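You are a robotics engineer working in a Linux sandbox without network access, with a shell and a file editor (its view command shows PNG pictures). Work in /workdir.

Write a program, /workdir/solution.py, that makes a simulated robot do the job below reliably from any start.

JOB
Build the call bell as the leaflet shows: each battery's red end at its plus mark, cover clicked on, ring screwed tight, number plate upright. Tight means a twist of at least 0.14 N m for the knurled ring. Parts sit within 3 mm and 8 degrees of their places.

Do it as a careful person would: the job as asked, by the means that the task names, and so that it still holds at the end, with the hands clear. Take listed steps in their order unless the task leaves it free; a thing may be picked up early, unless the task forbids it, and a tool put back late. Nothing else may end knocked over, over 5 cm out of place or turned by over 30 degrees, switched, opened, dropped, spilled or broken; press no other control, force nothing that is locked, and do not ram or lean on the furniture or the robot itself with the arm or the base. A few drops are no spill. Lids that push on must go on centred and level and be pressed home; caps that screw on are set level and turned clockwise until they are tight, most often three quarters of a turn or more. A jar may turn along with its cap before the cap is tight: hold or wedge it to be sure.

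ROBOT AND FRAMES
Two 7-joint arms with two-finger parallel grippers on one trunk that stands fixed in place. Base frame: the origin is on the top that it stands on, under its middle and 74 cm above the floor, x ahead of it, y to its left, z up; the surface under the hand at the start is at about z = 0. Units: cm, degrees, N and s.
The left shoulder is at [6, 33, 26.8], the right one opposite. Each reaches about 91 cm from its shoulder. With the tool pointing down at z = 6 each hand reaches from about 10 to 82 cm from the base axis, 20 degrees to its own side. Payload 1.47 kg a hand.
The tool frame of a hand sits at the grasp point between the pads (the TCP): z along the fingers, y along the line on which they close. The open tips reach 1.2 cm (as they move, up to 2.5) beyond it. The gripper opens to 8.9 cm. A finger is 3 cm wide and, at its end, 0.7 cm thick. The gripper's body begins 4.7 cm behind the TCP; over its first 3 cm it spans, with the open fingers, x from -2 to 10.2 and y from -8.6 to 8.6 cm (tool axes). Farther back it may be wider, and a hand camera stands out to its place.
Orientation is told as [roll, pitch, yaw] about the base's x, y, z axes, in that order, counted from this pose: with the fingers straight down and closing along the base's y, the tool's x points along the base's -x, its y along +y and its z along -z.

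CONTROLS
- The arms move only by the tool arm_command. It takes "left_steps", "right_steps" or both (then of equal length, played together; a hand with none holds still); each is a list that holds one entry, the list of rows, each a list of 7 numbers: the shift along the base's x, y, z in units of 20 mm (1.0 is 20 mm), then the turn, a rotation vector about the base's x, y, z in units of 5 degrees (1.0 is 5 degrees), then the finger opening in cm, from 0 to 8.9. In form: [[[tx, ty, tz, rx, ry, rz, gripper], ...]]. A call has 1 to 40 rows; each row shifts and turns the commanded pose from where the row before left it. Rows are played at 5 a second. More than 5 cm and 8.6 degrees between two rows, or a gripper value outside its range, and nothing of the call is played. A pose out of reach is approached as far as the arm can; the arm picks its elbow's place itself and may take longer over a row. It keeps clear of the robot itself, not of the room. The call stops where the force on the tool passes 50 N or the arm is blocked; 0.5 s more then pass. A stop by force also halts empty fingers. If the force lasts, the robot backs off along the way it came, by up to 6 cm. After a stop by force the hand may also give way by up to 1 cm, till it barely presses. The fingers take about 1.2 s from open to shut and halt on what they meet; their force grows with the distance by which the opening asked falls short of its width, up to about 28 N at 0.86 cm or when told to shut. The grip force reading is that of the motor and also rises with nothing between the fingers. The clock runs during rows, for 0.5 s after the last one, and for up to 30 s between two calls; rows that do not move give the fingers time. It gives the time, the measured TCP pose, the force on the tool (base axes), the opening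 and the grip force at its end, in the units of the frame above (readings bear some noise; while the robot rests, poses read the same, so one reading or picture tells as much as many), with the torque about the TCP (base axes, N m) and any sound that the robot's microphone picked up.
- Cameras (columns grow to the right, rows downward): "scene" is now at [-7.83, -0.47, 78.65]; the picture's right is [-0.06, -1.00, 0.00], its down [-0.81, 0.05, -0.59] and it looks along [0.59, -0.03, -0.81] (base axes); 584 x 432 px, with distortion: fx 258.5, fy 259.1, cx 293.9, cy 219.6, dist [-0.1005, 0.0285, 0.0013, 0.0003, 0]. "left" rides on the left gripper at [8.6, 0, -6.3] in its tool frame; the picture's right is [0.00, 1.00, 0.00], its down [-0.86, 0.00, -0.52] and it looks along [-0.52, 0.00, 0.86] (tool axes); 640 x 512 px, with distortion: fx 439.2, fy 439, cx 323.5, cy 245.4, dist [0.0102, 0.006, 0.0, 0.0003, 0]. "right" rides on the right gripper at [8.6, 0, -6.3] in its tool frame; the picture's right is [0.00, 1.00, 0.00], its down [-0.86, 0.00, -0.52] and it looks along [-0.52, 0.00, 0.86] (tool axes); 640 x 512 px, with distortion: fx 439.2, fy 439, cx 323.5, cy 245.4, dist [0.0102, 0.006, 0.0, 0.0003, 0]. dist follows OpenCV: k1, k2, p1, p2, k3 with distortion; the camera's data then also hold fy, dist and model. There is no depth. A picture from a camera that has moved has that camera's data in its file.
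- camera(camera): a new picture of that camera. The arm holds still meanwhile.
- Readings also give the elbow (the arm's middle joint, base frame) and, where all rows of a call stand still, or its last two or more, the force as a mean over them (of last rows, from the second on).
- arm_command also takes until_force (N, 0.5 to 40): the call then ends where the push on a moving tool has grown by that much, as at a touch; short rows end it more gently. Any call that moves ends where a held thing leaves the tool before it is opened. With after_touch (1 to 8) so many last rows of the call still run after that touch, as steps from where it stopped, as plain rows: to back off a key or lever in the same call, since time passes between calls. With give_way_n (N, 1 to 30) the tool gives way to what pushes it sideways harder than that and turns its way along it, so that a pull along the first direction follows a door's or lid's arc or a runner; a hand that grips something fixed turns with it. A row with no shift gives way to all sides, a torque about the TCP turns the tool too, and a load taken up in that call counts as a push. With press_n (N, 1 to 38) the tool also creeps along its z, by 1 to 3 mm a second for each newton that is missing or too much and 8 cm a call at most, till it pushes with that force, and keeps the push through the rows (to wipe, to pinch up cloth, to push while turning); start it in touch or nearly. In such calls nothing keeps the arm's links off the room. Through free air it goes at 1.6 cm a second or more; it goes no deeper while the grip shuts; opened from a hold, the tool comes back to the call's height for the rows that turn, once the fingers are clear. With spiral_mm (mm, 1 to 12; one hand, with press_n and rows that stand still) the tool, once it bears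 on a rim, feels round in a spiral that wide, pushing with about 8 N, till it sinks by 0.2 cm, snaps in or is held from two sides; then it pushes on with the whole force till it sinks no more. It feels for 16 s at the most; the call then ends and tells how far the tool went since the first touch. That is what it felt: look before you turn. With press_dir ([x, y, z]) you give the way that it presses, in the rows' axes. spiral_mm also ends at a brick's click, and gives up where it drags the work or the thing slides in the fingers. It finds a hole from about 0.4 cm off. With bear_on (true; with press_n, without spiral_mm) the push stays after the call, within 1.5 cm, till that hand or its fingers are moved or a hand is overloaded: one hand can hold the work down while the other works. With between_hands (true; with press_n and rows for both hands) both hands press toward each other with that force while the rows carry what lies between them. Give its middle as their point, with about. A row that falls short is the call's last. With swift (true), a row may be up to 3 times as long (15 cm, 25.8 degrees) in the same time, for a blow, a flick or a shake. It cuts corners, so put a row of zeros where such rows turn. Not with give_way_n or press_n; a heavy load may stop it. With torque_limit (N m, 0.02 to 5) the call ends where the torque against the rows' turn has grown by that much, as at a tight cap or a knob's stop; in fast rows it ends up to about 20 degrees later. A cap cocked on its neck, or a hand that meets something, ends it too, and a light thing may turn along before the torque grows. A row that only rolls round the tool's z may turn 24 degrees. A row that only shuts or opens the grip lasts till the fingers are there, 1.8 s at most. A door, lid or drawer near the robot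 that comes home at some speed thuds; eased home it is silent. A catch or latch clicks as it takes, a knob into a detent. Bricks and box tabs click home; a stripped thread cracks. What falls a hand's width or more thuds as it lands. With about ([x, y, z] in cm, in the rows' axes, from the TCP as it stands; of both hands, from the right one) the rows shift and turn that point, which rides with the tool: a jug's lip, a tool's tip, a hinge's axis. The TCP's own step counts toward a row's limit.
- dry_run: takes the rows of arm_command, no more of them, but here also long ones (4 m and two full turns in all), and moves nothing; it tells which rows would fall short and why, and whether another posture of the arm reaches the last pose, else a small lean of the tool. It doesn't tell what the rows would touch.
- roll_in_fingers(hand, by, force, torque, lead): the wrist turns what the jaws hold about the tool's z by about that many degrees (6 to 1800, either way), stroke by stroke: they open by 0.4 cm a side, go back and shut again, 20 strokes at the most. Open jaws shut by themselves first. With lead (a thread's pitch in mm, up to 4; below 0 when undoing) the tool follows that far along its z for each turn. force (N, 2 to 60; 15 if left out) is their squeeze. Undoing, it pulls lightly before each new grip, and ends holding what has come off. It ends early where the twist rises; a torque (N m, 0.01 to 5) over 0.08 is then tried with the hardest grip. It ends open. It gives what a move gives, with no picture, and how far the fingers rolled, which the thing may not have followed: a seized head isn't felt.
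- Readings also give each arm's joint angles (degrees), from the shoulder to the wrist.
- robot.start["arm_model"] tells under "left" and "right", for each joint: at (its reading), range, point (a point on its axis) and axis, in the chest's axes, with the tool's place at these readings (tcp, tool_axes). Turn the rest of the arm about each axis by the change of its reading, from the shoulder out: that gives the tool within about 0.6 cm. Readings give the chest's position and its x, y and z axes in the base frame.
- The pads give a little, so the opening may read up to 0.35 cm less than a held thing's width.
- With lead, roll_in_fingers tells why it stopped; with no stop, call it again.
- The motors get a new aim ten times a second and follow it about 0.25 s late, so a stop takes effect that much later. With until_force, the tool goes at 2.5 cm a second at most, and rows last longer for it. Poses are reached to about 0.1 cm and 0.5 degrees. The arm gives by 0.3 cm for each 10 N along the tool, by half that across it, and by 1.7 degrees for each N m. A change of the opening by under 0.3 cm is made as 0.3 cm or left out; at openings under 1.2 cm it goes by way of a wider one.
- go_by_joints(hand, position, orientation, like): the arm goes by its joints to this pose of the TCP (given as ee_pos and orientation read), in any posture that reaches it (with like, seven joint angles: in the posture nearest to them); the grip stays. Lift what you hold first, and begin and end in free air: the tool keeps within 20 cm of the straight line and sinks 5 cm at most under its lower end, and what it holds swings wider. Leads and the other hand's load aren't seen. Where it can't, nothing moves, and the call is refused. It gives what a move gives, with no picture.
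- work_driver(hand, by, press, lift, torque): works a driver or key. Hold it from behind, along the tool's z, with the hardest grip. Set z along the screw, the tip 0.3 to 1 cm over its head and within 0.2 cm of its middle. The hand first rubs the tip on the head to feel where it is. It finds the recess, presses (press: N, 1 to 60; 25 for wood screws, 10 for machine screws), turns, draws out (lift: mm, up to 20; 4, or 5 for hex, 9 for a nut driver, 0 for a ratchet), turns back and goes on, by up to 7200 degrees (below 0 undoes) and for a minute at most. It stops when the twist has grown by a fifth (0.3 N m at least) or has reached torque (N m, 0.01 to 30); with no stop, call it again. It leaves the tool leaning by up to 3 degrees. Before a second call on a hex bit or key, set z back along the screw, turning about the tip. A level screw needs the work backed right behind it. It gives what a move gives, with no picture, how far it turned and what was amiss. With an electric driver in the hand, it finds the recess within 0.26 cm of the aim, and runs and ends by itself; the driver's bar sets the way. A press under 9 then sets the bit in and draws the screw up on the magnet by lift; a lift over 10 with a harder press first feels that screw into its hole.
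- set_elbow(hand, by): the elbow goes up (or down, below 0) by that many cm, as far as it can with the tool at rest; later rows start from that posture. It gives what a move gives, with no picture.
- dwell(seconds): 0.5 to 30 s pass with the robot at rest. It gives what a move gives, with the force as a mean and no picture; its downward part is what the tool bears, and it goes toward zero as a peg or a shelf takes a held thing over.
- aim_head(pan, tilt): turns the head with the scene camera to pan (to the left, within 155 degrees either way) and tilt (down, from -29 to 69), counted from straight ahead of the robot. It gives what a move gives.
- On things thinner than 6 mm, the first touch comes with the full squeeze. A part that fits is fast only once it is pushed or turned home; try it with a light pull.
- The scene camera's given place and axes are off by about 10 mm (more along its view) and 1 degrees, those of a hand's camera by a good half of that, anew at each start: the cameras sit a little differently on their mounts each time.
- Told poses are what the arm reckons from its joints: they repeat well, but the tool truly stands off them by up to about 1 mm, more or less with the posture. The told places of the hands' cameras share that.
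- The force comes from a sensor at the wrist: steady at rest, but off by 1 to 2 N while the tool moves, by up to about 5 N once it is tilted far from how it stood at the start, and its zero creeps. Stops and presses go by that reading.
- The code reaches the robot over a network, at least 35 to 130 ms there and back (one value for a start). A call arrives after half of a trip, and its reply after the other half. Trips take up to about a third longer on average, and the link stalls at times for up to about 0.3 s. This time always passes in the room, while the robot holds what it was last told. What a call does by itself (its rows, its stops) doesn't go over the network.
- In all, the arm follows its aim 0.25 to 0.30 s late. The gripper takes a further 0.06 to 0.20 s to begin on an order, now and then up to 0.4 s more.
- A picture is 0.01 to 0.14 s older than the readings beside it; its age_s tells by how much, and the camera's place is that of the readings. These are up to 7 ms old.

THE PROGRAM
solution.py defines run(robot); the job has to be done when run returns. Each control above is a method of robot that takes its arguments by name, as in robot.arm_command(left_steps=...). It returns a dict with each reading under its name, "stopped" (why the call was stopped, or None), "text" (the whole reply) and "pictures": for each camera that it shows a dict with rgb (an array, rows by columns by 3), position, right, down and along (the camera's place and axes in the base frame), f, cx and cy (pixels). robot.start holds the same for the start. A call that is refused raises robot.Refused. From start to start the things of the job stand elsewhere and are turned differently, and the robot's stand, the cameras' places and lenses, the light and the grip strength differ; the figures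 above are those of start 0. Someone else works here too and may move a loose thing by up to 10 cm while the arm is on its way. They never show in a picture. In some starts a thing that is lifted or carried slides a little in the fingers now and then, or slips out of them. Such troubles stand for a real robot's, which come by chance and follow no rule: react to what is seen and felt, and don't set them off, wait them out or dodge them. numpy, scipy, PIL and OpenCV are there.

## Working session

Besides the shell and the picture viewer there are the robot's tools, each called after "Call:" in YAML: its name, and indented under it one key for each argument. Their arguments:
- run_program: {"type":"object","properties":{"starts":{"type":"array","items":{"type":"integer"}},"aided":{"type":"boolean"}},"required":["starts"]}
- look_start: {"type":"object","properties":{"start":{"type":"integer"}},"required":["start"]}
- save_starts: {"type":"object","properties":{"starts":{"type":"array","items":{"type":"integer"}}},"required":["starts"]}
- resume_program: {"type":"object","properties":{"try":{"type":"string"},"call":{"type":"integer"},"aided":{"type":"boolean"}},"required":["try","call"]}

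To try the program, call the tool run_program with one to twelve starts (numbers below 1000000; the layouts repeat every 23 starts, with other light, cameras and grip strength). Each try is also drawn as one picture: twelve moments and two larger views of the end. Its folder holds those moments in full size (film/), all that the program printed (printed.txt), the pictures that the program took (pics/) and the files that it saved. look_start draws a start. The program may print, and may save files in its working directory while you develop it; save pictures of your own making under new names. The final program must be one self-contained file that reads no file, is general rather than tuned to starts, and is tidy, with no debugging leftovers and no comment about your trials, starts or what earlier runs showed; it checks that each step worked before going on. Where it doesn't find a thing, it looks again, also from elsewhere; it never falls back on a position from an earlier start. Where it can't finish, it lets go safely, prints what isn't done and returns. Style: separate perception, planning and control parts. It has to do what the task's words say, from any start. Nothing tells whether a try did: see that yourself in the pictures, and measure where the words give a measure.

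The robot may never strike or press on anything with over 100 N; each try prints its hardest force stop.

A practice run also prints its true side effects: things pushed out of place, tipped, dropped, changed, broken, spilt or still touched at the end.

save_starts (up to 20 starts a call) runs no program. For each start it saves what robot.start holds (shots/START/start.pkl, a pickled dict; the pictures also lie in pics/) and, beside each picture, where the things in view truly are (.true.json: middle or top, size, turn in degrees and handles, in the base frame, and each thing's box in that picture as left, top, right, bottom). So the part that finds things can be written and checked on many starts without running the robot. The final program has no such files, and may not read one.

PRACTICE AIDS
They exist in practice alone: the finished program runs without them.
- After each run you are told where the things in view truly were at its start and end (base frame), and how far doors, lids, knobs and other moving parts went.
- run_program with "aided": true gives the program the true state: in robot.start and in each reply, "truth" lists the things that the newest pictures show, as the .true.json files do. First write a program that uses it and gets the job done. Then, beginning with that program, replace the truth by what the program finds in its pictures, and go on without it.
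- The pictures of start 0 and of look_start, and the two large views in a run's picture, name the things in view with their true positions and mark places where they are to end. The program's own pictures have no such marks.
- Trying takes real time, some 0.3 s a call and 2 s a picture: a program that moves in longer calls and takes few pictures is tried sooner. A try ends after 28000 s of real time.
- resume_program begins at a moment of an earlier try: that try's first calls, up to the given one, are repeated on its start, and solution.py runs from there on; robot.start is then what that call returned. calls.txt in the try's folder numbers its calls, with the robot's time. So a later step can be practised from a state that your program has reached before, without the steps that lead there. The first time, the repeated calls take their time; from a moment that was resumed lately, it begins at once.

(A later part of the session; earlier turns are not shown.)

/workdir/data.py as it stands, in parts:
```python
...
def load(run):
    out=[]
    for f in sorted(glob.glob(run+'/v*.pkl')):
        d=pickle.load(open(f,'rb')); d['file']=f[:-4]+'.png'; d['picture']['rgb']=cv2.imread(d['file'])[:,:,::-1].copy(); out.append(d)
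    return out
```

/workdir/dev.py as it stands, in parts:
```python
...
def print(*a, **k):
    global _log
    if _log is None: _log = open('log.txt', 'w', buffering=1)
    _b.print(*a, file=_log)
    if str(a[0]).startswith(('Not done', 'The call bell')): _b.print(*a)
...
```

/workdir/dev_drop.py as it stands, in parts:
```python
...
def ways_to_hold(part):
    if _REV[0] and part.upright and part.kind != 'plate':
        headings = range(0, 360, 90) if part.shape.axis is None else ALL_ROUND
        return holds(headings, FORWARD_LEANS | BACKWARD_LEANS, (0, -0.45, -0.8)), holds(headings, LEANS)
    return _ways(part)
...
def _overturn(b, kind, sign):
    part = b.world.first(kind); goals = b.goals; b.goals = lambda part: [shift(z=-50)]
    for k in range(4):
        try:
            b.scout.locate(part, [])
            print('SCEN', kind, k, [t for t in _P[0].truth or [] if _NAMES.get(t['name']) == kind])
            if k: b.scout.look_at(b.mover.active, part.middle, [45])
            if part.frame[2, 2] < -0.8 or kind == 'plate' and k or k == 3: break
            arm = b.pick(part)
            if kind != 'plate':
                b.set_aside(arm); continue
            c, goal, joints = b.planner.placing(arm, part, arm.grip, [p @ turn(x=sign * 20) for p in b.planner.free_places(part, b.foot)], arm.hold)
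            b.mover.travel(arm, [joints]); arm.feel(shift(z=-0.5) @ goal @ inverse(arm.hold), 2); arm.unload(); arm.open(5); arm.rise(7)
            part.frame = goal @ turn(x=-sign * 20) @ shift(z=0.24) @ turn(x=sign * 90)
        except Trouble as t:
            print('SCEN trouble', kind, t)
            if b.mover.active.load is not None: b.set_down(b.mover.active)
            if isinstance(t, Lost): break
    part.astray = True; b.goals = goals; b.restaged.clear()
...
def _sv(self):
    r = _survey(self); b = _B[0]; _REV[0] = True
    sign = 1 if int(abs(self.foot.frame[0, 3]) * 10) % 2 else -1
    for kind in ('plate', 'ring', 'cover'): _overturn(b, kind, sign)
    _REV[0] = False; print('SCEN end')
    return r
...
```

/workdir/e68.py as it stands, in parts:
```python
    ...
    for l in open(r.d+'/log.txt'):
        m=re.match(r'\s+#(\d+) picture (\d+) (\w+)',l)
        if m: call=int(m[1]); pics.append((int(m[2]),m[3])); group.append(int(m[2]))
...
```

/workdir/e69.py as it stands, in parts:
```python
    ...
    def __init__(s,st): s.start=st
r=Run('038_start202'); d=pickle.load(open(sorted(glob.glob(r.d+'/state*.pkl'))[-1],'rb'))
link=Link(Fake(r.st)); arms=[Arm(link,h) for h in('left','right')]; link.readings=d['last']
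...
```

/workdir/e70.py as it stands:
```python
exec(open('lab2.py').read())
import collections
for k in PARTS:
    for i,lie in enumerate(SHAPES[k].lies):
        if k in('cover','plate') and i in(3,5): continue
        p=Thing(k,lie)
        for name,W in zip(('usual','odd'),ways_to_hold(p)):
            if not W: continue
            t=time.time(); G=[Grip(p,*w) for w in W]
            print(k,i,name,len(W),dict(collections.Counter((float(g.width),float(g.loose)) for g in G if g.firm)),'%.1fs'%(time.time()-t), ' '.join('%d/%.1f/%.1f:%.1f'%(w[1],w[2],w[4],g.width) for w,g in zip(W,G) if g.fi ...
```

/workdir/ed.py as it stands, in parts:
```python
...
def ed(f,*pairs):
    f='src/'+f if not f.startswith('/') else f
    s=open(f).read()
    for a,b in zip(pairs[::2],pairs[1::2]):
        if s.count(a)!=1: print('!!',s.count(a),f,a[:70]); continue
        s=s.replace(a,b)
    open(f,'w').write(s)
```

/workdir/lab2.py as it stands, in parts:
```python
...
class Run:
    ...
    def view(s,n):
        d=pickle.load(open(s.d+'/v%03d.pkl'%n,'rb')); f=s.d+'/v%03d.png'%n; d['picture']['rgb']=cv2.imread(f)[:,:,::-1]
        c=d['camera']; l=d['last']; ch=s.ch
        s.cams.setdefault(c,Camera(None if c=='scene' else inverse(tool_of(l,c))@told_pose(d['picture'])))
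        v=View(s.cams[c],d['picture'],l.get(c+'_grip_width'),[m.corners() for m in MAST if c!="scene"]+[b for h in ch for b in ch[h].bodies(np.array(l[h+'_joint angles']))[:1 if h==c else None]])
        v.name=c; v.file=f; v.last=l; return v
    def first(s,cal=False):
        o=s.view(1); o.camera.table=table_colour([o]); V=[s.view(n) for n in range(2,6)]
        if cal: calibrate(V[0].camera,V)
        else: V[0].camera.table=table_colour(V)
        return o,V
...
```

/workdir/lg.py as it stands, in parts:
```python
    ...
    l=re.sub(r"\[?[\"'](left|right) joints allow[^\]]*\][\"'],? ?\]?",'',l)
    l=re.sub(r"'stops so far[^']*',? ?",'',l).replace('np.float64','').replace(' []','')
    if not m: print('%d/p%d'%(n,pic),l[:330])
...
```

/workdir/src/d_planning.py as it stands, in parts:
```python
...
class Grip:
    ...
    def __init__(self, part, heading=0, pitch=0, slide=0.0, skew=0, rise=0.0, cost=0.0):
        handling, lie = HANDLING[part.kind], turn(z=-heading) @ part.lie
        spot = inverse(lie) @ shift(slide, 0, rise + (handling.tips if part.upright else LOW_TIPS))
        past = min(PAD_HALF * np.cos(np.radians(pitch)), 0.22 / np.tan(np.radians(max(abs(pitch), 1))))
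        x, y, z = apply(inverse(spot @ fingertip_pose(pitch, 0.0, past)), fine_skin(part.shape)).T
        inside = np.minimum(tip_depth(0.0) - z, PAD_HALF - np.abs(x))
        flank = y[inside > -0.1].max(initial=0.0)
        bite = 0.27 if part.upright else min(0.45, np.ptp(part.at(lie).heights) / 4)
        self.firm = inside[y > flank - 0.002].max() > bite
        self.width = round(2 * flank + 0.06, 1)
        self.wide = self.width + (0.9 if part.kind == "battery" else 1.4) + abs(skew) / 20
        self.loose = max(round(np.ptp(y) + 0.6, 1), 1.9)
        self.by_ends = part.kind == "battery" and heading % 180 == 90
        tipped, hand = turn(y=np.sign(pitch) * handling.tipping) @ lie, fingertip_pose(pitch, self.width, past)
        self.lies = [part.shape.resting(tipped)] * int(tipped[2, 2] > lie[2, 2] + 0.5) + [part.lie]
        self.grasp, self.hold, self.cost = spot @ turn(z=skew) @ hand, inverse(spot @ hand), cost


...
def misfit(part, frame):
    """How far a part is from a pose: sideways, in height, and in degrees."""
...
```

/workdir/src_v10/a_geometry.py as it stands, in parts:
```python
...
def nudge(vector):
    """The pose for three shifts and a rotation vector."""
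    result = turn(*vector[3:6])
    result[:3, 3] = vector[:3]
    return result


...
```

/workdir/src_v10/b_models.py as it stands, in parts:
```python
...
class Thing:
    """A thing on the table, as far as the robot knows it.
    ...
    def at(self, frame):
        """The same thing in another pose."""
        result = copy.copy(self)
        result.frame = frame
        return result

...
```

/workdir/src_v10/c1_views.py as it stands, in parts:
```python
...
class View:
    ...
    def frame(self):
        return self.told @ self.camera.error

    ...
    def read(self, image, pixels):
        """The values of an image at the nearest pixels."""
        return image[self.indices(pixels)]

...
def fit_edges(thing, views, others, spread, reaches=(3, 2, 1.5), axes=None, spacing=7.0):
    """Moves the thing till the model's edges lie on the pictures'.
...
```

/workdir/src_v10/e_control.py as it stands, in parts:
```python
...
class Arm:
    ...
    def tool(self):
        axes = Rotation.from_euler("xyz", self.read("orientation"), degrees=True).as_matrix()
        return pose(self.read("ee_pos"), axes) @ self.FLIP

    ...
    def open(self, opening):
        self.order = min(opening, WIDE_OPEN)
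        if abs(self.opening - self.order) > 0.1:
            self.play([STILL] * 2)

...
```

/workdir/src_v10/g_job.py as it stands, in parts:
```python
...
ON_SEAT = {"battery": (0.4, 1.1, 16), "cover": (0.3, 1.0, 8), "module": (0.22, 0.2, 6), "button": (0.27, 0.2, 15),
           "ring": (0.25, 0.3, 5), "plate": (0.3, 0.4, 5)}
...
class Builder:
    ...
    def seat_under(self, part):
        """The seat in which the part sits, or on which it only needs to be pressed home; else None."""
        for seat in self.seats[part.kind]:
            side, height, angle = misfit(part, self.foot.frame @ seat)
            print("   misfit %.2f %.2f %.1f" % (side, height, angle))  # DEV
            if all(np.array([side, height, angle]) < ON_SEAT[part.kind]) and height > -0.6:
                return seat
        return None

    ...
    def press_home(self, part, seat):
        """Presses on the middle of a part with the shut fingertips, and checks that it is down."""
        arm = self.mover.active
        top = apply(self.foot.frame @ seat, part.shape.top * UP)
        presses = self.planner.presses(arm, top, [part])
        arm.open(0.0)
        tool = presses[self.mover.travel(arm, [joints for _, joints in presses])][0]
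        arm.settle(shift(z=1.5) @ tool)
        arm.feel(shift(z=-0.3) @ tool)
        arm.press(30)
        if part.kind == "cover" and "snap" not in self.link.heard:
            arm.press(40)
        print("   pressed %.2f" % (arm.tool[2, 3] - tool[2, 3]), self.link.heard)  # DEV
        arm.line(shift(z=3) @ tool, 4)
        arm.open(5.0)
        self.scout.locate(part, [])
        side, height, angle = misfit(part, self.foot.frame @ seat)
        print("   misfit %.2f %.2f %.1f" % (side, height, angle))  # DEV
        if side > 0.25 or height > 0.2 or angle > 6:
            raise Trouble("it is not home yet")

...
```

```bash
cd /workdir && sed -n '/#170 /,/#460 /p' runs/040_start267/log.txt | grep -v "follow\|picture\| go l\|level\| ar l.*until_force.: 12} $" | sed 's/cpu[0-9.]* //; s/Mz [-0-9.]* //; s/{.until_force.: /uf/; s/np.float64//g' | cut -c1-165 | head -95
```

```text
locate battery [68.08 25.46  0.7 ] yaw -159.1 tilt 0.0 [0.65 0.62]
   misfit 40.14 -1.70 45.3
plans [('left', (6.7), 2.0), ('left', (7.9), 3.0), ('left', (8.3), 1.0), ('left', (9.5), 2.0)]
   #174 t306 ar l [70.92, 25.98, 12.24] [0.2, -13.1, 179.9] F [-0.1, 0.0, 0.0] w 2.28  
   check battery 0.86 [-0.09 -0.09  0.   -0.02  0.05  0.08]
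   #178 t312 ar l [67.97, 25.31, 2.95] [-0.1, -17.3, -158.7] F [0.2, -0.2, -0.1] w 2.28 uf5} 
   #179 t314 ar l [67.97, 25.32, 2.94] [-0.1, -17.3, -158.7] F [0.1, -0.2, 0.0] w 1.36  
   imprint battery 352 166
   #181 t316 ar l [67.97, 25.35, 5.78] [-0.1, -16.9, -159.2] F [-0.2, 0.0, -0.5] w 1.36  
   placing 1.9
battery: the battery slipped out of the fingers
   #188 t325 ar l [38.85, 27.53, 11.94] [-0.1, -12.9, 180.0] F [0.0, -0.2, 0.0] w 4.0  
locate battery [42.13 28.43  1.6 ] yaw 3.5 tilt 0.0 [0.79 0.7 ]
   misfit 14.42 -0.80 152.1
plans [('left', (26.6), 2.0), ('left', (27.1), 2.0), ('left', (27.7), 2.7), ('left', (27.8), 2.8)]
   #193 t347 ar l [36.67, 24.74, 11.91] [0.0, -13.0, 105.0] F [0.1, 0.2, 0.0] w 5.8  
   check battery 0.83 [ 0.11  0.19  0.   -0.    0.   -0.17]
   #198 t354 ar l [42.23, 28.61, 3.29] [0.0, 0.0, 93.4] F [0.3, 0.1, -0.2] w 5.8 uf5} 
   #199 t356 ar l [42.22, 28.61, 3.32] [0.0, 0.0, 93.4] F [0.4, 0.1, 0.2] w 5.0  
   imprint battery 422 404
   #201 t358 ar l [42.32, 28.6, 6.17] [0.0, 0.0, 93.4] F [0.3, 0.0, -0.3] w 5.0  
   placing inf
   #210 t372 ar l [67.99, 25.86, 3.9] [0.1, 0.0, 110.4] F [0.1, 0.4, -0.2] w 5.0 uf4.5} 
   #211 t376 ar l [68.05, 25.96, 2.33] [0.0, 0.0, 110.9] F [-0.2, 0.0, 0.2] w 5.0 uf4.5} ['stopped in row 13 (left hand): TOUCHt']
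   #212 t377 ar l [68.05, 25.96, 2.32] [0.0, 0.1, 110.9] F [0.0, 0.2, -0.2] w 5.48  
   #213 t378 ar l [68.0, 25.96, 5.5] [0.0, 0.0, 110.9] F [-0.2, 0.3, -0.2] w 5.48  
locate battery [68.   25.77  0.7 ] yaw 20.8 tilt 0.0 [0.65 0.66]
   misfit 40.17 -1.70 134.8
plans [('left', (9.2), 2.0), ('left', (10.4), 3.0), ('left', (10.5), 1.0), ('left', (11.8), 2.0)]
   #218 t391 ar l [70.86, 26.76, 11.83] [0.1, -13.0, -164.9] F [0.0, -0.2, -0.2] w 2.28  
   check battery 0.78 [-0.02 -0.01  0.   -0.02  0.06  0.2 ]
   #222 t397 ar l [67.92, 25.82, 2.88] [-0.2, -17.0, -159.2] F [-0.5, -0.1, 0.8] w 2.28 uf5} 
   #223 t398 ar l [67.92, 25.82, 2.88] [-0.2, -17.0, -159.2] F [-0.1, -0.2, 0.0] w 1.36  
   imprint battery 337 176
   #225 t400 ar l [67.94, 25.73, 5.73] [0.3, -17.1, -158.8] F [0.1, -0.2, -0.5] w 1.36  
   placing 4.7
   load battery steady 0.82 [1.02] change [0. 0. 0.] [0. 0. 0.]
   load battery steady 0.83 [1.03] change [0. 0. 0.] [0. 0. 0.]
   #248 t424 ar l [28.34, 26.28, 5.21] [0.1, -17.2, -24.6] F [0.1, 0.2, -0.6] w 1.36 uf4.5} ['stopped in row 9 (left hand): TOUCHt']
   first touch 0.63
   #249 t435 ar l [28.0, 26.13, 4.6] [0.5, -17.8, -24.8] F [-0.4, 1.2, 0.5] w 1.36 {'press_n': 18, 'press_dir': [0.0, 0.0, -1.0], 'spiral_mm': 2.5} ['the left tool w
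   #250 t436 ar l [28.0, 26.13, 4.6] [0.5, -17.8, -24.8] F [0.1, 1.1, -0.2] w 1.36  
   after spiral 0.02
   #251 t438 ar l [27.99, 26.09, 4.63] [0.4, -17.9, -24.7] F [-1.0, -1.7, 0.8] w 1.92  
   #252 t439 ar l [27.95, 26.13, 7.95] [0.4, -17.9, -24.7] F [-0.1, 0.1, -0.5] w 1.96  
locate battery [27.83 26.2   2.43] yaw 155.4 tilt 0.0 [0.76 0.58]
   misfit 0.06 0.03 0.0
   #259 t452 ar l [30.91, 26.2, 13.68] [0.2, -13.1, 179.8] F [-0.1, -0.3, 0.0] w 0.0  
   #262 t461 ar l [27.51, 26.99, 5.84] [0.1, 14.9, -59.9] F [0.0, 0.0, 1.0] w 0.0 uf4.5} ['stopped in row 14 (left hand): TOUCHt']
   #263 t463 ar l [27.56, 26.95, 5.81] [0.1, 14.9, -59.9] F [-0.5, -0.2, 3.2] w 0.0 uf30} ['stopped in row 11 (left hand): TOUCHt']
   pressed -0.01 
   #264 t465 ar l [27.37, 27.04, 8.76] [0.0, 15.4, -60.0] F [0.2, 0.1, 0.1] w 0.0  
   #265 t467 ar l [27.37, 27.04, 8.75] [0.0, 15.4, -60.0] F [0.2, 0.1, 0.1] w 5.0  
locate battery [27.97 26.12  2.63] yaw 155.5 tilt 0.2 [0.78 0.77]
   misfit 0.02 0.23 0.2
battery: it is not home yet
locate battery [27.88 26.06  2.51] yaw 155.6 tilt 0.0 [0.76 0.74]
   misfit 0.13 0.11 0.3
plans [('left', (5.9), 1.5), ('left', (6.4), 2.0), ('left', (6.9), 2.5), ('left', (6.9), 2.5)]
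   #274 t482 ar l [30.06, 24.08, 13.83] [0.1, -12.9, 135.1] F [0.2, -0.1, 0.3] w 2.28  
   check battery 0.82 [ 0.04  0.02  0.    0.02  0.04 -0.08]
   #280 t490 ar l [28.02, 26.01, 4.84] [0.3, -24.6, 155.4] F [0.4, 0.2, 0.4] w 2.28 uf5} 
   #281 t492 ar l [28.07, 26.08, 4.82] [0.2, -24.6, 155.6] F [1.4, 2.9, 0.4] w 1.36  
   imprint battery 389 229
   #283 t493 ar l [28.0, 25.99, 7.72] [0.0, -25.0, 155.1] F [0.1, 0.0, -0.1] w 1.36  
   placing 1.4
   load battery steady 0.58 [0.78 0.59 0.59 0.6  0.09] change [0. 0. 0.] [0. 0. 0.]
   load battery steady 0.58 [0.78 0.59 0.59 0.26 0.2 ] change [0. 0. 0.] [0. 0. 0.]
   #291 t502 ar l [27.6, 26.24, 5.55] [-0.4, -25.3, 156.5] F [0.1, -0.1, 0.1] w 1.36 uf4.5} ['stopped in row 7 (left hand): TOUCHt']
   first touch 0.84
   #292 t512 ar l [27.72, 26.04, 4.77] [-0.2, -26.4, 157.4] F [0.7, -0.2, 0.2] w 1.36 {'press_n': 18, 'press_dir': [0.0, 0.0, -1.0], 'spiral_mm': 2.5} ['the left too
   #293 t513 ar l [27.72, 26.04, 4.77] [-0.2, -26.4, 157.4] F [0.3, -0.1, 0.3] w 1.36  
   after spiral 0.06
   #294 t514 ar l [27.72, 26.04, 4.76] [-0.2, -26.4, 157.4] F [0.3, -0.1, 0.1] w 1.96  
   #295 t516 ar l [27.69, 26.05, 8.13] [-0.2, -26.4, 157.4] F [0.1, -0.2, 0.1] w 1.96  
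locate battery [27.5  25.98  2.67] yaw 156.8 tilt 3.0 [0.75 0.73]
   misfit 0.24 0.27 3.1
   #300 t523 ar l [27.84, 23.11, 13.67] [-0.2, -13.2, 90.2] F [0.2, 0.2, -0.1] w 0.0  
   #304 t532 ar l [26.52, 26.14, 5.93] [-0.4, 15.0, -0.1] F [-0.5, -0.2, 0.8] w 0.0 uf4.5} ['stopped in row 16 (left hand): TOUCHt']
   #305 t535 ar l [26.61, 26.13, 5.81] [-0.3, 14.8, 0.1] F [-0.4, 0.1, 2.8] w 0.0 uf30} ['stopped in row 12 (left hand): TOUCHt']
   pressed -0.01 
   #306 t537 ar l [26.33, 26.17, 8.74] [-0.2, 14.9, -0.5] F [-0.1, -0.1, -0.1] w 0.0  
   #307 t539 ar l [26.33, 26.18, 8.73] [-0.3, 15.3, -0.5] F [0.1, 0.0, -0.1] w 4.96  
locate battery [27.52 25.96  2.65] yaw 155.5 tilt 1.7 [0.64 0.74]
   misfit 0.27 0.25 1.9
battery: it is not home yet
locate battery [27.48 26.02  2.53] yaw 156.4 tilt 0.0 [0.73 0.75]
   misfit 0.22 0.13 0.4
plans [('left', (5.9), 1.5), ('left', (6.4), 2.0), ('left', (6.8), 2.5), ('left', (7.0), 2.5)]
   #316 t554 ar l [30.37, 26.69, 13.87] [-0.2, -13.0, -164.9] F [-0.3, -0.1, -0.3] w 2.28  
   check battery 0.78 [ 0.08 -0.01 -0.    0.02  0.04  0.36]
   #322 t562 ar l [27.73, 25.97, 4.9] [0.2, -25.3, 157.0] F [0.3, -0.2, -0.1] w 2.24 uf5} 
   #323 t563 ar l [27.76, 26.01, 4.9] [0.2, -25.2, 156.5] F [0.4, 0.0, -0.1] w 1.36  
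   imprint battery 376 209
   #325 t565 ar l [27.63, 25.99, 7.69] [-0.1, -24.9, 157.2] F [0.3, 0.1, -0.4] w 1.36  
```

```bash
cd /workdir && cat > p1.py <<'E'
from ed import ed
ed('d_planning.py','''        flank = y[inside > -0.1].max(initial=0.0)
        bite = 0.27 if part.upright else min(0.45, np.ptp(part.at(lie).heights) / 4)
        self.firm = inside[y > flank - 0.002].max() > bite
        self.width = round(2 * flank + 0.06, 1)
''','''        between = np.r_[0, y[inside > -0.1]]
        bite = min(inside[y < between.min() + 0.002].max(), inside[y > between.max() - 0.002].max())
        self.firm = bite > (0.27 if part.upright else min(0.45, np.ptp(part.at(lie).heights) / 4))
        self.width = round(np.ptp(between) + 0.06, 1)
''')
E
python p1.py; python e70.py | grep "module 2\|button 2"; grep calibrate runs/040_*/log.txt | cut -c6-130 | head -20; cat > e71.py <<'E'
import glob,re,numpy as np
np.set_printoptions(precision=2,suppress=True)
R={'battery':[],'cover':[]}
for f in sorted(glob.glob('runs/0[34]*/log.txt')):
    p=None
    for l in open(f):
        if l.startswith('   pressed'): p=float(l.split()[1])
        elif l.startswith('locate'): k=l.split()[1]
        elif l.startswith('   misfit') and p is not None:
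            m=[float(x) for x in l.split()[1:]]; R[k].append((p,*m))
            if m[0]>.25 or m[1]>.2 or m[2]>6 or abs(p)>.2: print(f[5:17],k,p,m)
            p=None
for k in R: print(k,len(R[k])); print(np.percentile(R[k],[0,2,50,98,100],axis=0).T)
E
python e71.py
```

```text
module 2 usual 48 {(4.0, 4.5): 37} 0.0s 
module 2 odd 48 {(4.0, 4.5): 32, (1.6, 2.5): 12} 0.0s 
button 2 usual 48 {(4.0, 4.5): 11} 0.0s 46/-0.0/0.0:4.0 55/-0.0/0.0:4.0 -27/0.0/0.0:4.0 -27/0.0/0.6:4.0 -27/0.5/0.0:4.0 -27/0.5/0.6:4.0 -27/0.8/0.0:4.0 -34/0.0/0.0:4.0 -34/0.0/0.6:4.0 -34/0.5/0.0:4.0 -34/0.8/0.0:4.0
button 2 odd 48 {(4.0, 4.5): 30} 0.0s 
040_start190/log.txt:calibrate [1. 1. 1. 1.] [-0.2876, -0.4342, -0.2537, 0.1489, 0.0823, 0.0722]
040_start190/log.txt:calibrate [1. 1. 1. 1.] [0.1791, -0.4815, 1.0191, -0.1204, 0.2479, -0.7355]
040_start191/log.txt:calibrate [1. 1. 1. 1.] [-0.0934, -0.1957, 0.3679, 0.3569, 0.0223, 0.1626]
040_start192/log.txt:calibrate [1. 1. 1. 1.] [0.2165, 0.7466, 0.4592, 0.3367, 0.4425, 0.1378]
040_start193/log.txt:calibrate [1. 1. 1. 1.] [0.1682, -0.1816, 0.905, 0.0426, -0.2132, -0.5406]
040_start194/log.txt:calibrate [1. 1. 1. 1.] [0.0685, -0.1713, -0.3029, -0.0082, 0.0901, -0.2463]
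040_start202/log.txt:calibrate [1. 1. 1. 1.] [-0.5009, 0.0862, 0.7907, -0.931, 0.113, 0.1295]
040_start202/log.txt:calibrate [1. 1. 1. 1.] [0.2614, -0.5907, 0.5778, 1.08, -0.5056, -0.0276]
040_start255/log.txt:calibrate [1. 1. 1. 1.] [0.4779, -0.3108, -0.3843, -0.3904, 0.3588, -0.0985]
040_start255/log.txt:calibrate [0.95 0.95 0.95 0.95] [0.0259, 0.1812, 0.5633, 0.4086, -0.3333, 0.2351]
040_start257/log.txt:calibrate [1. 1. 1. 1.] [0.369, -0.6358, 0.0075, -0.5259, 0.549, -0.4367]
040_start258/log.txt:calibrate [1. 1. 1. 1.] [-0.0187, 0.1959, -0.3076, 0.3571, -0.3137, 0.3578]
040_start258/log.txt:calibrate [1. 1. 1. 1.] [0.37, -1.0256, 0.5945, 0.1437, 0.0055, -0.3013]
040_start267/log.txt:calibrate [1. 1. 1. 1.] [-0.2248, -0.0582, -0.0709, -0.1167, 0.2672, -0.2638]
040_start267/log.txt:calibrate [0.98 0.98 0.98 0.98] [1.0065, 0.4539, 0.2192, -0.5181, 0.1466, 0.0443]
040_start271/log.txt:calibrate [1. 1. 1. 1.] [0.7965, 0.05, 1.0915, -0.276, 0.0534, -0.0065]
040_start271/log.txt:calibrate [1. 1. 1. 1.] [-0.4721, 0.1396, -0.4513, -0.3933, -0.1886, -0.0228]
040_start281/log.txt:calibrate [1. 1. 1. 1.] [-0.1602, 0.0105, -0.2346, -0.0795, 0.1626, -0.6165]
040_start281/log.txt:calibrate [1. 1. 1. 1.] [-0.2502, -0.953, -0.1967, -0.018, 0.1155, 0.1711]
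040_start267 battery -0.01 [0.02, 0.23, 0.2]
040_start267 battery -0.01 [0.27, 0.25, 1.9]
040_start267 battery -0.01 [0.23, 0.25, 3.7]
040_start267 battery -0.02 [0.28, 0.26, 3.3]
040_start267 battery -0.03 [0.3, 0.26, 2.3]
battery 188
[[-0.11 -0.08  0.01  0.08  0.13]
 [ 0.01  0.01  0.07  0.23  0.3 ]
 [-0.28 -0.22 -0.01  0.24  0.26]
 [ 0.1   0.1   0.65  2.53  3.7 ]]
cover 90
[[-0.1  -0.07  0.02  0.08  0.14]
 [ 0.    0.    0.03  0.12  0.16]
 [-0.34 -0.16 -0.02  0.13  0.17]
 [ 0.1   0.1   0.4   1.02  1.3 ]]
```

```bash
cd /workdir && grep -n "^locate\|follow foot\|picture" runs/040_start267/log.txt | sed 's/^[0-9]*://' | awk '/picture/{p=$3; next} {print p, $0}' | sed -n '1,75p' | grep -v "^[0-9]* *follow.*xxx" | cut -c1-120 | awk 'NR<=8 || NR>=24' | head -44
```

```text
7    follow foot [0.66 0.61 0.51] change [ 0.21 -0.02  0.05 -0.01  0.02  0.07]
9 locate battery [ 6.59 19.98  1.97] yaw -46.5 tilt 0.8 [0.74 0.68]
12    follow foot [0.71 0.66 0.56] change [ 0.05  0.02  0.09 -0.07  0.15  0.13]
13    follow foot [0.63 0.58 0.48] change [ 0.    0.02  0.1  -0.08  0.15 -0.07]
15    follow foot [0.49 0.45 0.35] change [-0.01 -0.14  0.04  0.   -0.   -0.36]
15 locate battery [29.19 28.99  3.05] yaw -24.1 tilt 11.5 [0.7  0.79]
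18    follow foot [0.68 0.67 0.58] change [ 0.05  0.06  0.14  0.02  0.31 -0.14]
19    follow foot [0.58 0.62 0.53] change [-0.1   0.08  0.1  -0.07  0.17  0.54]
49    follow foot [0.7  0.65 0.55] change [-0.33 -0.15  0.03  0.01  0.01 -0.21]
49 locate battery [27.83 26.2   2.43] yaw 155.4 tilt 0.0 [0.76 0.58]
51    follow foot [0.59 0.55 0.45] change [ 0.13 -0.12  0.04  0.01 -0.    0.05]
51 locate battery [27.97 26.12  2.63] yaw 155.5 tilt 0.2 [0.78 0.77]
53    follow foot [0.53 0.53 0.43] change [-0.22  0.    0.03  0.01  0.   -0.18]
53 locate battery [27.88 26.06  2.51] yaw 155.6 tilt 0.0 [0.76 0.74]
56    follow foot [0.6  0.67 0.56] change [-0.17  0.04  0.09 -0.12  0.15  0.95]
57    follow foot [0.66 0.56 0.45] change [ 0.04  0.    0.11 -0.16  0.24 -0.12]
59    follow foot [0.59 0.53 0.43] change [-0.3  -0.06  0.04  0.01  0.01 -0.12]
59 locate battery [27.5  25.98  2.67] yaw 156.8 tilt 3.0 [0.75 0.73]
61    follow foot [0.41 0.45 0.38] change [ 0.16  0.07  0.03 -0.01 -0.01  0.26]
61 locate battery [27.52 25.96  2.65] yaw 155.5 tilt 1.7 [0.64 0.74]
63    follow foot [0.65 0.6  0.5 ] change [-0.19 -0.06  0.04  0.    0.02 -0.24]
63 locate battery [27.48 26.02  2.53] yaw 156.4 tilt 0.0 [0.73 0.75]
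66    follow foot [0.73 0.68 0.58] change [ 0.03  0.    0.09 -0.11  0.15  0.43]
67    follow foot [0.62 0.51 0.46] change [ 0.02 -0.02  0.11 -0.09  0.2   0.05]
69    follow foot [0.35 0.52 0.42] change [-0.6   0.24  0.05  0.01  0.   -0.3 ]
69 locate battery [26.83 26.34  2.51] yaw 155.3 tilt 0.0 [0.71 0.71]
71    follow foot [0.5  0.45 0.36] change [ 0.14  0.05  0.03 -0.    0.    0.37]
71 locate battery [26.88 26.21  2.65] yaw 154.0 tilt 2.6 [0.71 0.7 ]
73    follow foot [0.61 0.54 0.44] change [-0.11 -0.07  0.04  0.01  0.02 -0.55]
73 locate battery [26.89 26.3   2.52] yaw 155.6 tilt 0.0 [0.72 0.76]
76    follow foot [0.58 0.63 0.53] change [-0.12  0.03  0.11 -0.13  0.14  0.9 ]
77    follow foot [0.58 0.52 0.43] change [ 0.03  0.01  0.1  -0.09  0.17  0.03]
79    follow foot [0.51 0.5  0.4 ] change [-0.06 -0.01  0.04  0.01  0.01 -0.25]
79 locate battery [26.66 26.33  2.53] yaw 156.8 tilt 0.0 [0.73 0.69]
81    follow foot [0.5  0.47 0.37] change [ 0.16  0.07  0.03 -0.    0.    0.45]
81 locate battery [26.72 26.21  2.66] yaw 155.6 tilt 2.9 [0.67 0.71]
83    follow foot [0.64 0.59 0.49] change [-0.12 -0.06  0.04  0.01  0.02 -0.49]
83 locate battery [26.72 26.33  2.51] yaw 157.1 tilt 0.0 [0.71 0.73]
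86    follow foot [0.5  0.65 0.54] change [-0.2   0.01  0.1  -0.11  0.14  0.85]
87    follow foot [0.63 0.57 0.48] change [-0.01  0.01  0.08 -0.07  0.17  0.01]
88    follow foot [0.69 0.64 0.54] change [-0.01 -0.06  0.09 -0.12  0.16 -0.06]
89    follow foot [0.71 0.33 0.21] change [ 0.03  0.02  0.11 -0.16  0.23 -0.14]
91    follow foot [0.61 0.56 0.46] change [-0.12  0.02  0.04  0.01  0.01 -0.04]
91 locate battery [26.36 26.33  2.51] yaw 157.3 tilt 0.0 [0.74 0.74]
```

```bash
cd /workdir && cat > e72.py <<'E'
"""height bias of the calibrated left camera, by the first two close views of the foot"""
exec(open('lab2.py').read())
for run in sorted(glob.glob('runs/03[5-8]_*')+glob.glob('runs/040*'))[int(sys.argv[1])::2]:
    if not os.path.exists(run+'/v009.pkl'): continue
    r=Run(run); L=open(run+'/log.txt').read(); cal=eval(re.search(r'calibrate \[.*?\] (\[.*\])',L)[1])
    n=int(re.findall(r'picture (\d+)',L[:L.index('follow foot')])[-1]); V=[r.view(n-1),r.view(n)]
    if V[0].name!='left': continue
    o,W=r.first(); c=V[0].camera; c.error=nudge(np.array(cal)); c.calibrated=True
    d=pickle.load(open(sorted(glob.glob(run+'/state*.pkl'))[0],'rb')); f=[Thing(k,fr) for k,fr in d['things'] if k=='foot'][0]
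    s=fit_edges(f,V,[],(.5,.5,.5,.1,.1,2),(8,5,3,2,1.5))
    print(run[5:].replace('start',''),[v.opening for v in W[::3]],'%.2f'%f.frame[2,3],s,end=' | ',flush=True)
E
(python e72.py 0 > o1.txt 2>&1 & python e72.py 1 > o2.txt 2>&1; wait); cat o1.txt; echo; cat o2.txt
```

```text
Traceback (most recent call last):
  File "/workdir/e72.py", line 6, in <module>
    n=int(re.findall(r'picture (\d+)',L[:L.index('follow foot')])[-1]); V=[r.view(n-1),r.view(n)]
                                         ~~~~~~~^^^^^^^^^^^^^^^
ValueError: substring not found

Traceback (most recent call last):
  File "/workdir/e72.py", line 6, in <module>
    n=int(re.findall(r'picture (\d+)',L[:L.index('follow foot')])[-1]); V=[r.view(n-1),r.view(n)]
                                         ~~~~~~~^^^^^^^^^^^^^^^
ValueError: substring not found
```

```bash
cd /workdir && sed -i "s/L.index('follow foot')/L.index('follow')/" e72.py && (python e72.py 0 > o1.txt 2>&1 & python e72.py 1 > o2.txt 2>&1; wait); cat o1.txt; echo; cat o2.txt
```

```text
Traceback (most recent call last):
  File "/workdir/e72.py", line 6, in <module>
    n=int(re.findall(r'picture (\d+)',L[:L.index('follow')])[-1]); V=[r.view(n-1),r.view(n)]
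                                         ~~~~~~~^^^^^^^^^^
ValueError: substring not found

Traceback (most recent call last):
  File "/workdir/e72.py", line 6, in <module>
    n=int(re.findall(r'picture (\d+)',L[:L.index('follow')])[-1]); V=[r.view(n-1),r.view(n)]
                                         ~~~~~~~^^^^^^^^^^
ValueError: substring not found
```

```bash
cd /workdir && sed -i "s/L.index('follow')/L.index('locate')/; s/)\[-1\]); V=/)[-1])-2; V=/" e72.py && sed -i "s/    r=Run(run); L=open(run+'\/log.txt').read(); /    r=Run(run); L=open(run+'\/log.txt').read()\n    if 'locate' not in L: continue\n    /" e72.py && (python e72.py 0 > o1.txt 2>&1 & python e72.py 1 > o2.txt 2>&1; wait); cat o1.txt; echo; cat o2.txt
```

```text
035_142 [8.88, 8.88] 0.02 [0.66 0.79] | 035_149 [8.87, 8.87] -0.06 [0.82 0.55] | 035_157 [8.89, 8.89] -0.13 [0.68 0.87] | 035_160 [8.88, 8.88] 0.01 [0.81 0.71] | 035_162 [8.88, 8.88] 0.03 [0.84 0.79] | 035_164 [8.89, 8.89] -0.09 [0.69 0.78] | 036_168 [8.88, 8.88] -0.01 [0.81 0.74] | 036_170 [8.9, 8.9] -0.08 [0.64 0.69] | 036_172 [8.88, 8.88] -0.15 [0.61 0.56] | 036_174 [8.87, 8.87] 0.07 [0.88 0.7 ] | 036_176 [8.88, 8.88] -0.06 [0.75 0.75] | 037_178 [8.88, 8.88] 0.13 [0.65 0.71] | 037_180 [8.88, 8.88] 0.02 [0.81 0.83] | 037_183 [8.89, 8.89] 0.00 [0.84 0.85] | 038_202 [8.9, 8.9] 0.04 [0.89 0.77] | 038_211 [8.88, 8.88] 0.12 [0.73 0.89] | 038_221 [8.88, 8.88] 0.02 [0.82 0.82] | 040_191 [8.89, 8.89] -0.07 [0.79 0.75] | 040_193 [8.88, 8.88] 0.03 [0.83 0.81] | 040_202 [8.9, 8.9] 0.06 [0.89 0.77] | 040_257 [8.87, 8.87] 0.04 [0.71 0.78] | 040_267 [8.88, 8.88] 0.10 [0.78 0.68] | 
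035_146 [8.88, 8.88] -0.03 [0.55 0.8 ] | 035_151 [8.88, 8.88] -0.03 [0.84 0.8 ] | 035_158 [8.89, 8.89] 0.04 [0.64 0.78] | 035_161 [8.89, 8.89] 0.02 [0.95 0.58] | 036_165 [8.87, 8.87] -0.04 [0.63 0.68] | 036_167 [8.88, 8.88] -0.09 [0.73 0.64] | 036_169 [8.88, 8.88] -0.17 [0.78 0.6 ] | 036_171 [8.88, 8.88] 0.02 [0.81 0.87] | 036_173 [8.88, 8.88] 0.01 [0.81 0.73] | 036_175 [8.88, 8.88] 0.08 [0.77 0.86] | 037_177 [8.89, 8.89] 0.02 [0.86 0.74] | 037_179 [8.87, 8.87] -0.01 [0.76 0.68] | 037_181 [8.87, 8.87] 0.02 [0.69 0.8 ] | 037_185 [8.88, 8.88] -0.18 [0.56 0.79] | 037_187 [8.89, 8.89] 0.07 [0.66 0.77] | 038_198 [8.88, 8.88] -0.01 [0.8  0.74] | 038_225 [8.88, 8.88] -0.01 [0.81 0.8 ] | 038_234 [8.88, 8.88] 0.12 [0.72 0.87] | 038_244 [8.89, 8.89] 0.01 [0.8  0.83] | 040_190 [8.89, 8.89] 0.03 [0.86 0.82] | 040_192 [8.88, 8.88] -0.03 [0.74 0.68] | 040_194 [8.88, 8.88] 0.01 [0.78 0.77] | 
```

```bash
cd /workdir && cat > p1.py <<'E'
from ed import ed
ed('g_job.py','''and checks that it is down."""''','''and checks by feel and sight that it is down."""''',
'''        print("   pressed %.2f" % (arm.tool[2, 3] - tool[2, 3]), self.link.heard)  # DEV
''','''        felt = arm.tool[2, 3] - tool[2, 3]
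        print("   pressed %.2f" % felt, self.link.heard)  # DEV
''','''        side, height, angle = misfit(part, self.foot.frame @ seat)
        print("   misfit %.2f %.2f %.1f" % (side, height, angle))  # DEV
        if side > 0.25 or height > 0.2 or angle > 6:''','''        side, seen, angle = misfit(part, self.foot.frame @ seat)
        print("   misfit %.2f %.2f %.1f" % (side, seen, angle))  # DEV
        if side > ON_SEAT[part.kind][0] or (felt + seen) / 2 > 0.18 or angle > 6:''')
E
python p1.py; cat > e73.py <<'E'
import glob,re,numpy as np,collections
np.set_printoptions(precision=2,suppress=True)
R=collections.defaultdict(list); M=[]
for f in sorted(glob.glob('runs/0[34]*/log.txt')):
    h=p=None
    for l in open(f):
        if l.startswith(('   first touch','   after spiral')): h=float(l.split()[2])
        elif l.startswith('   pressed'): p=float(l.split()[1])
        elif 'did not go into' in l or 'slipped' in l: h=None
        elif l.startswith('locate'): k=l.split()[1]
        elif l.startswith('   misfit') and p is not None: M.append((p+float(l.split()[2]))/2); p=None
        elif l.startswith('   misfit') and h is not None and float(l.split()[1])<1.5:
            m=[float(x) for x in l.split()[1:]]; R[k].append((h,*m)); h=None
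            if k in('module','button','ring','plate') and (m[0]>.2 or m[1]>.17+.15*(k=='plate') or m[2]>5): print(f[5:17],k,R[k][-1])
for k in R: print(k,len(R[k]),*np.percentile(R[k],[0,3,50,97,100],axis=0).T)
print(np.percentile(M,[0,50,98,100]))
E
python e73.py; sed -n '/#245 /,/#285 /p' runs/040_start255/log.txt | grep -v "follow\|picture\| go \|level\| ar [lr].*until_force.: 12} $" | sed 's/cpu[0-9.]* //; s/Mz [-0-9.]* //; s/{.until_force.: /uf/; s/np.float64//g' | cut -c1-165 | head -30
```

```text
030_start125 ring (-0.1, 0.26, 0.01, 0.0)
037_start185 button (0.02, 0.09, -0.29, 6.2)
038_start211 button (0.18, 0.28, 0.0, 0.0)
038_start235 button (-0.02, 0.32, 0.24, 17.3)
040_start258 button (0.28, 0.1, -0.25, 6.8)
040_start267 ring (-0.13, 0.74, 0.49, 18.1)
battery 192 [-0.21 -0.17 -0.05  0.53  0.6 ] [0.   0.01 0.07 0.23 0.49] [-0.27 -0.09  0.01  0.42  0.67] [ 0.    0.    0.3   5.95 13.4 ]
cover 91 [-0.2  -0.13  0.08  0.49  0.53] [0.01 0.01 0.04 0.12 0.3 ] [-0.13 -0.06  0.06  0.17  0.19] [0.  0.  0.2 0.7 1.5]
module 89 [-0.15 -0.08  0.    0.12  0.19] [0.01 0.01 0.05 0.12 0.14] [-0.25 -0.11 -0.01  0.08  0.14] [0.  0.  0.  0.  1.6]
button 91 [-0.08 -0.07  0.01  0.25  0.28] [0.   0.02 0.08 0.16 0.32] [-0.29 -0.08  0.    0.06  0.24] [ 0.    0.    0.    1.86 17.3 ]
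ring 91 [-0.29 -0.17 -0.04  0.14  0.18] [0.01 0.01 0.02 0.1  0.74] [-0.17 -0.13 -0.02  0.09  0.49] [ 0.   0.   0.   0.  18.1]
plate 87 [-0.17 -0.15 -0.02  0.4   0.69] [0.01 0.01 0.05 0.12 0.15] [-0.14 -0.1  -0.02  0.1   0.11] [0.  0.  0.2 0.6 1. ]
[-0.18  0.01  0.11  0.14]
   load button steady 0.82 [1.02] change [0. 0. 0.] [0. 0. 0.]
   #250 t425 ar l [16.68, 9.5, 7.03] [0.1, -12.3, 67.8] F [-0.3, 0.5, 1.5] w 3.15 uf4.5} ['stopped in row 3 (left hand): TOUCHt']
   first touch 0.80
   #251 t437 ar l [16.91, 9.97, 6.57] [-0.5, -11.7, 68.4] F [-0.8, -0.2, 1.4] w 3.12 {'press_n': 6, 'press_dir': [0.0, 0.0, -1.0], 'spiral_mm': 2.5} ['the left tool 
   #252 t438 ar l [16.92, 9.96, 6.57] [-0.4, -11.7, 68.4] F [-0.5, 0.2, 1.0] w 3.12  
   after spiral 0.34
   #253 t440 ar l [16.58, 9.46, 9.11] [-0.2, -12.1, 67.9] F [0.6, 0.5, 0.0] w 3.12  
   placing 0.1
   load button steady 0.30 [0.55 0.42 0.42 0.09 0.12] change [0. 0. 0.] [0. 0. 0.]
   load button steady 0.26 [0.55 0.33 0.35 0.04 0.03] change [0. 0. 0.] [0. 0. 0.]
   #264 t451 ar l [16.42, 9.56, 6.96] [0.1, -12.3, 68.9] F [0.6, 0.7, 1.3] w 3.12 uf4.5} ['stopped in row 3 (left hand): TOUCHt']
   first touch 0.73
   #265 t468 ar l [16.42, 9.84, 6.94] [0.1, -11.7, 69.3] F [-2.1, -0.8, 7.6] w 3.12 {'press_n': 6, 'press_dir': [0.0, 0.0, -1.0], 'spiral_mm': 2.5} ['the left tool w
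   #266 t469 ar l [16.42, 9.85, 6.95] [0.2, -12.0, 68.7] F [0.6, -0.9, 3.2] w 3.12  
   after spiral 0.71
   #267 t471 ar l [16.43, 9.68, 9.06] [0.4, -12.2, 68.7] F [0.4, 0.6, -0.1] w 3.12  
   #270 t475 ar l [31.91, 6.13, 4.74] [0.1, -12.2, 83.7] F [0.7, 0.5, 0.2] w 3.12 uf4.5} 
   #271 t478 ar l [31.9, 6.15, 3.63] [0.1, -12.2, 83.7] F [0.1, 0.5, 0.9] w 3.12 uf4.5} ['stopped in row 10 (left hand): TOUCHt']
   #272 t479 ar l [31.91, 6.15, 3.62] [0.1, -12.2, 83.7] F [0.4, 0.3, 0.2] w 4.53  
   #273 t480 ar l [31.91, 6.13, 6.45] [0.0, -12.1, 83.7] F [0.5, 0.0, 0.1] w 4.53  
locate button [31.87  5.53  0.71] yaw 84.7 tilt 0.0 [0.83 0.81]
   misfit 15.95 -3.03 0.0
plans [('left', (1.2), 0.7), ('left', (1.2), 0.7), ('left', (1.2), 0.7), ('left', (1.2), 0.7)]
   check button 0.83 [-0.02  0.01  0.    0.02 -0.01 -0.  ]
   #283 t497 ar l [31.85, 5.67, 3.15] [0.0, 11.8, 24.8] F [0.5, 0.3, 0.3] w 4.53 uf5} 
   #284 t498 ar l [31.86, 5.69, 3.14] [0.1, 12.2, 24.8] F [0.4, 0.4, 0.4] w 3.12  
```

```bash
cd /workdir && sed -i 's|(felt + seen) / 2 > 0.18|(felt + seen) / 2 > 0.2|' src/g_job.py && python - <<'E'
s=open('dev_drop.py').read()
s=s.replace(" and part.kind != 'plate':",":").replace("headings = range(0, 360, 90) if","headings = range(0, 360, 180 if part.kind == 'plate' else 90) if")
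s=s.replace("kind == 'plate' and k or k == 3","kind == 'plate' and part.frame[2, 2] < 0.5 and sign > 0 or k == 3").replace("if kind != 'plate':\n","if True:\n")
s=s.replace("('plate', 'ring', 'cover')","('plate', 'module', 'button')").replace("% 2 else -1","% 3 else -1")
open('dev_drop2.py','w').write(s)
E
cat src/*.py dev.py dev_drop2.py > solution.py && python -m py_compile solution.py && (python sim.py -j 1 2 5 14 > o1.txt 2>&1 & python sim.py -j 2 4 18 7 > o2.txt 2>&1; wait); sort -n o1.txt o2.txt | cut -c1-200
```

```text
 2 ok st:+++++++++++++ bat:l25 bat:r25F aside bat:r17 cov:r12 mod:l0F but:l0 rin:l0F pla:l0 legs 126 short [array([ 119.,  -38.,  -84.,   81.,  -39.,  101., -151.])] 50s
 4 ok st:+++++++++++++ bat:l25 bat:l44 cov:l0 mod:l0 but:l0 rin:l0 pla:l0 legs 93 short  26s
 5 ok st:+++++++++++++ bat:r17F bat:r25F cov:r12 mod:r12 but:r0 rin:r0 pla:r0 legs 118 short  33s
 7 ok st:+++++++++++++ bat:l25 bat:l17F cov:l12 mod:l0 but:l24 rin:l0 pla:l0 legs 89 short [array([ -79.,   10.,   90.,   87.,   -9.,  107., -166.])] 26s
14 ok st:+++++++++++++ bat:l25 bat:l12F aside bat:l17 cov:l12 mod:l12 but:l12 rin:l12 pla:l0 legs 151 short [array([  68.,  -35.,  -77.,  170.,  -64.,   38., -128.]), array([  77.,  -47.,  -82.,  170.
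18 ok st:+++++++++++++ bat:l17F bat:l17F cov:l0 mod:l12 but:l12 rin:l12 pla:r12 legs 118 short  34s
```

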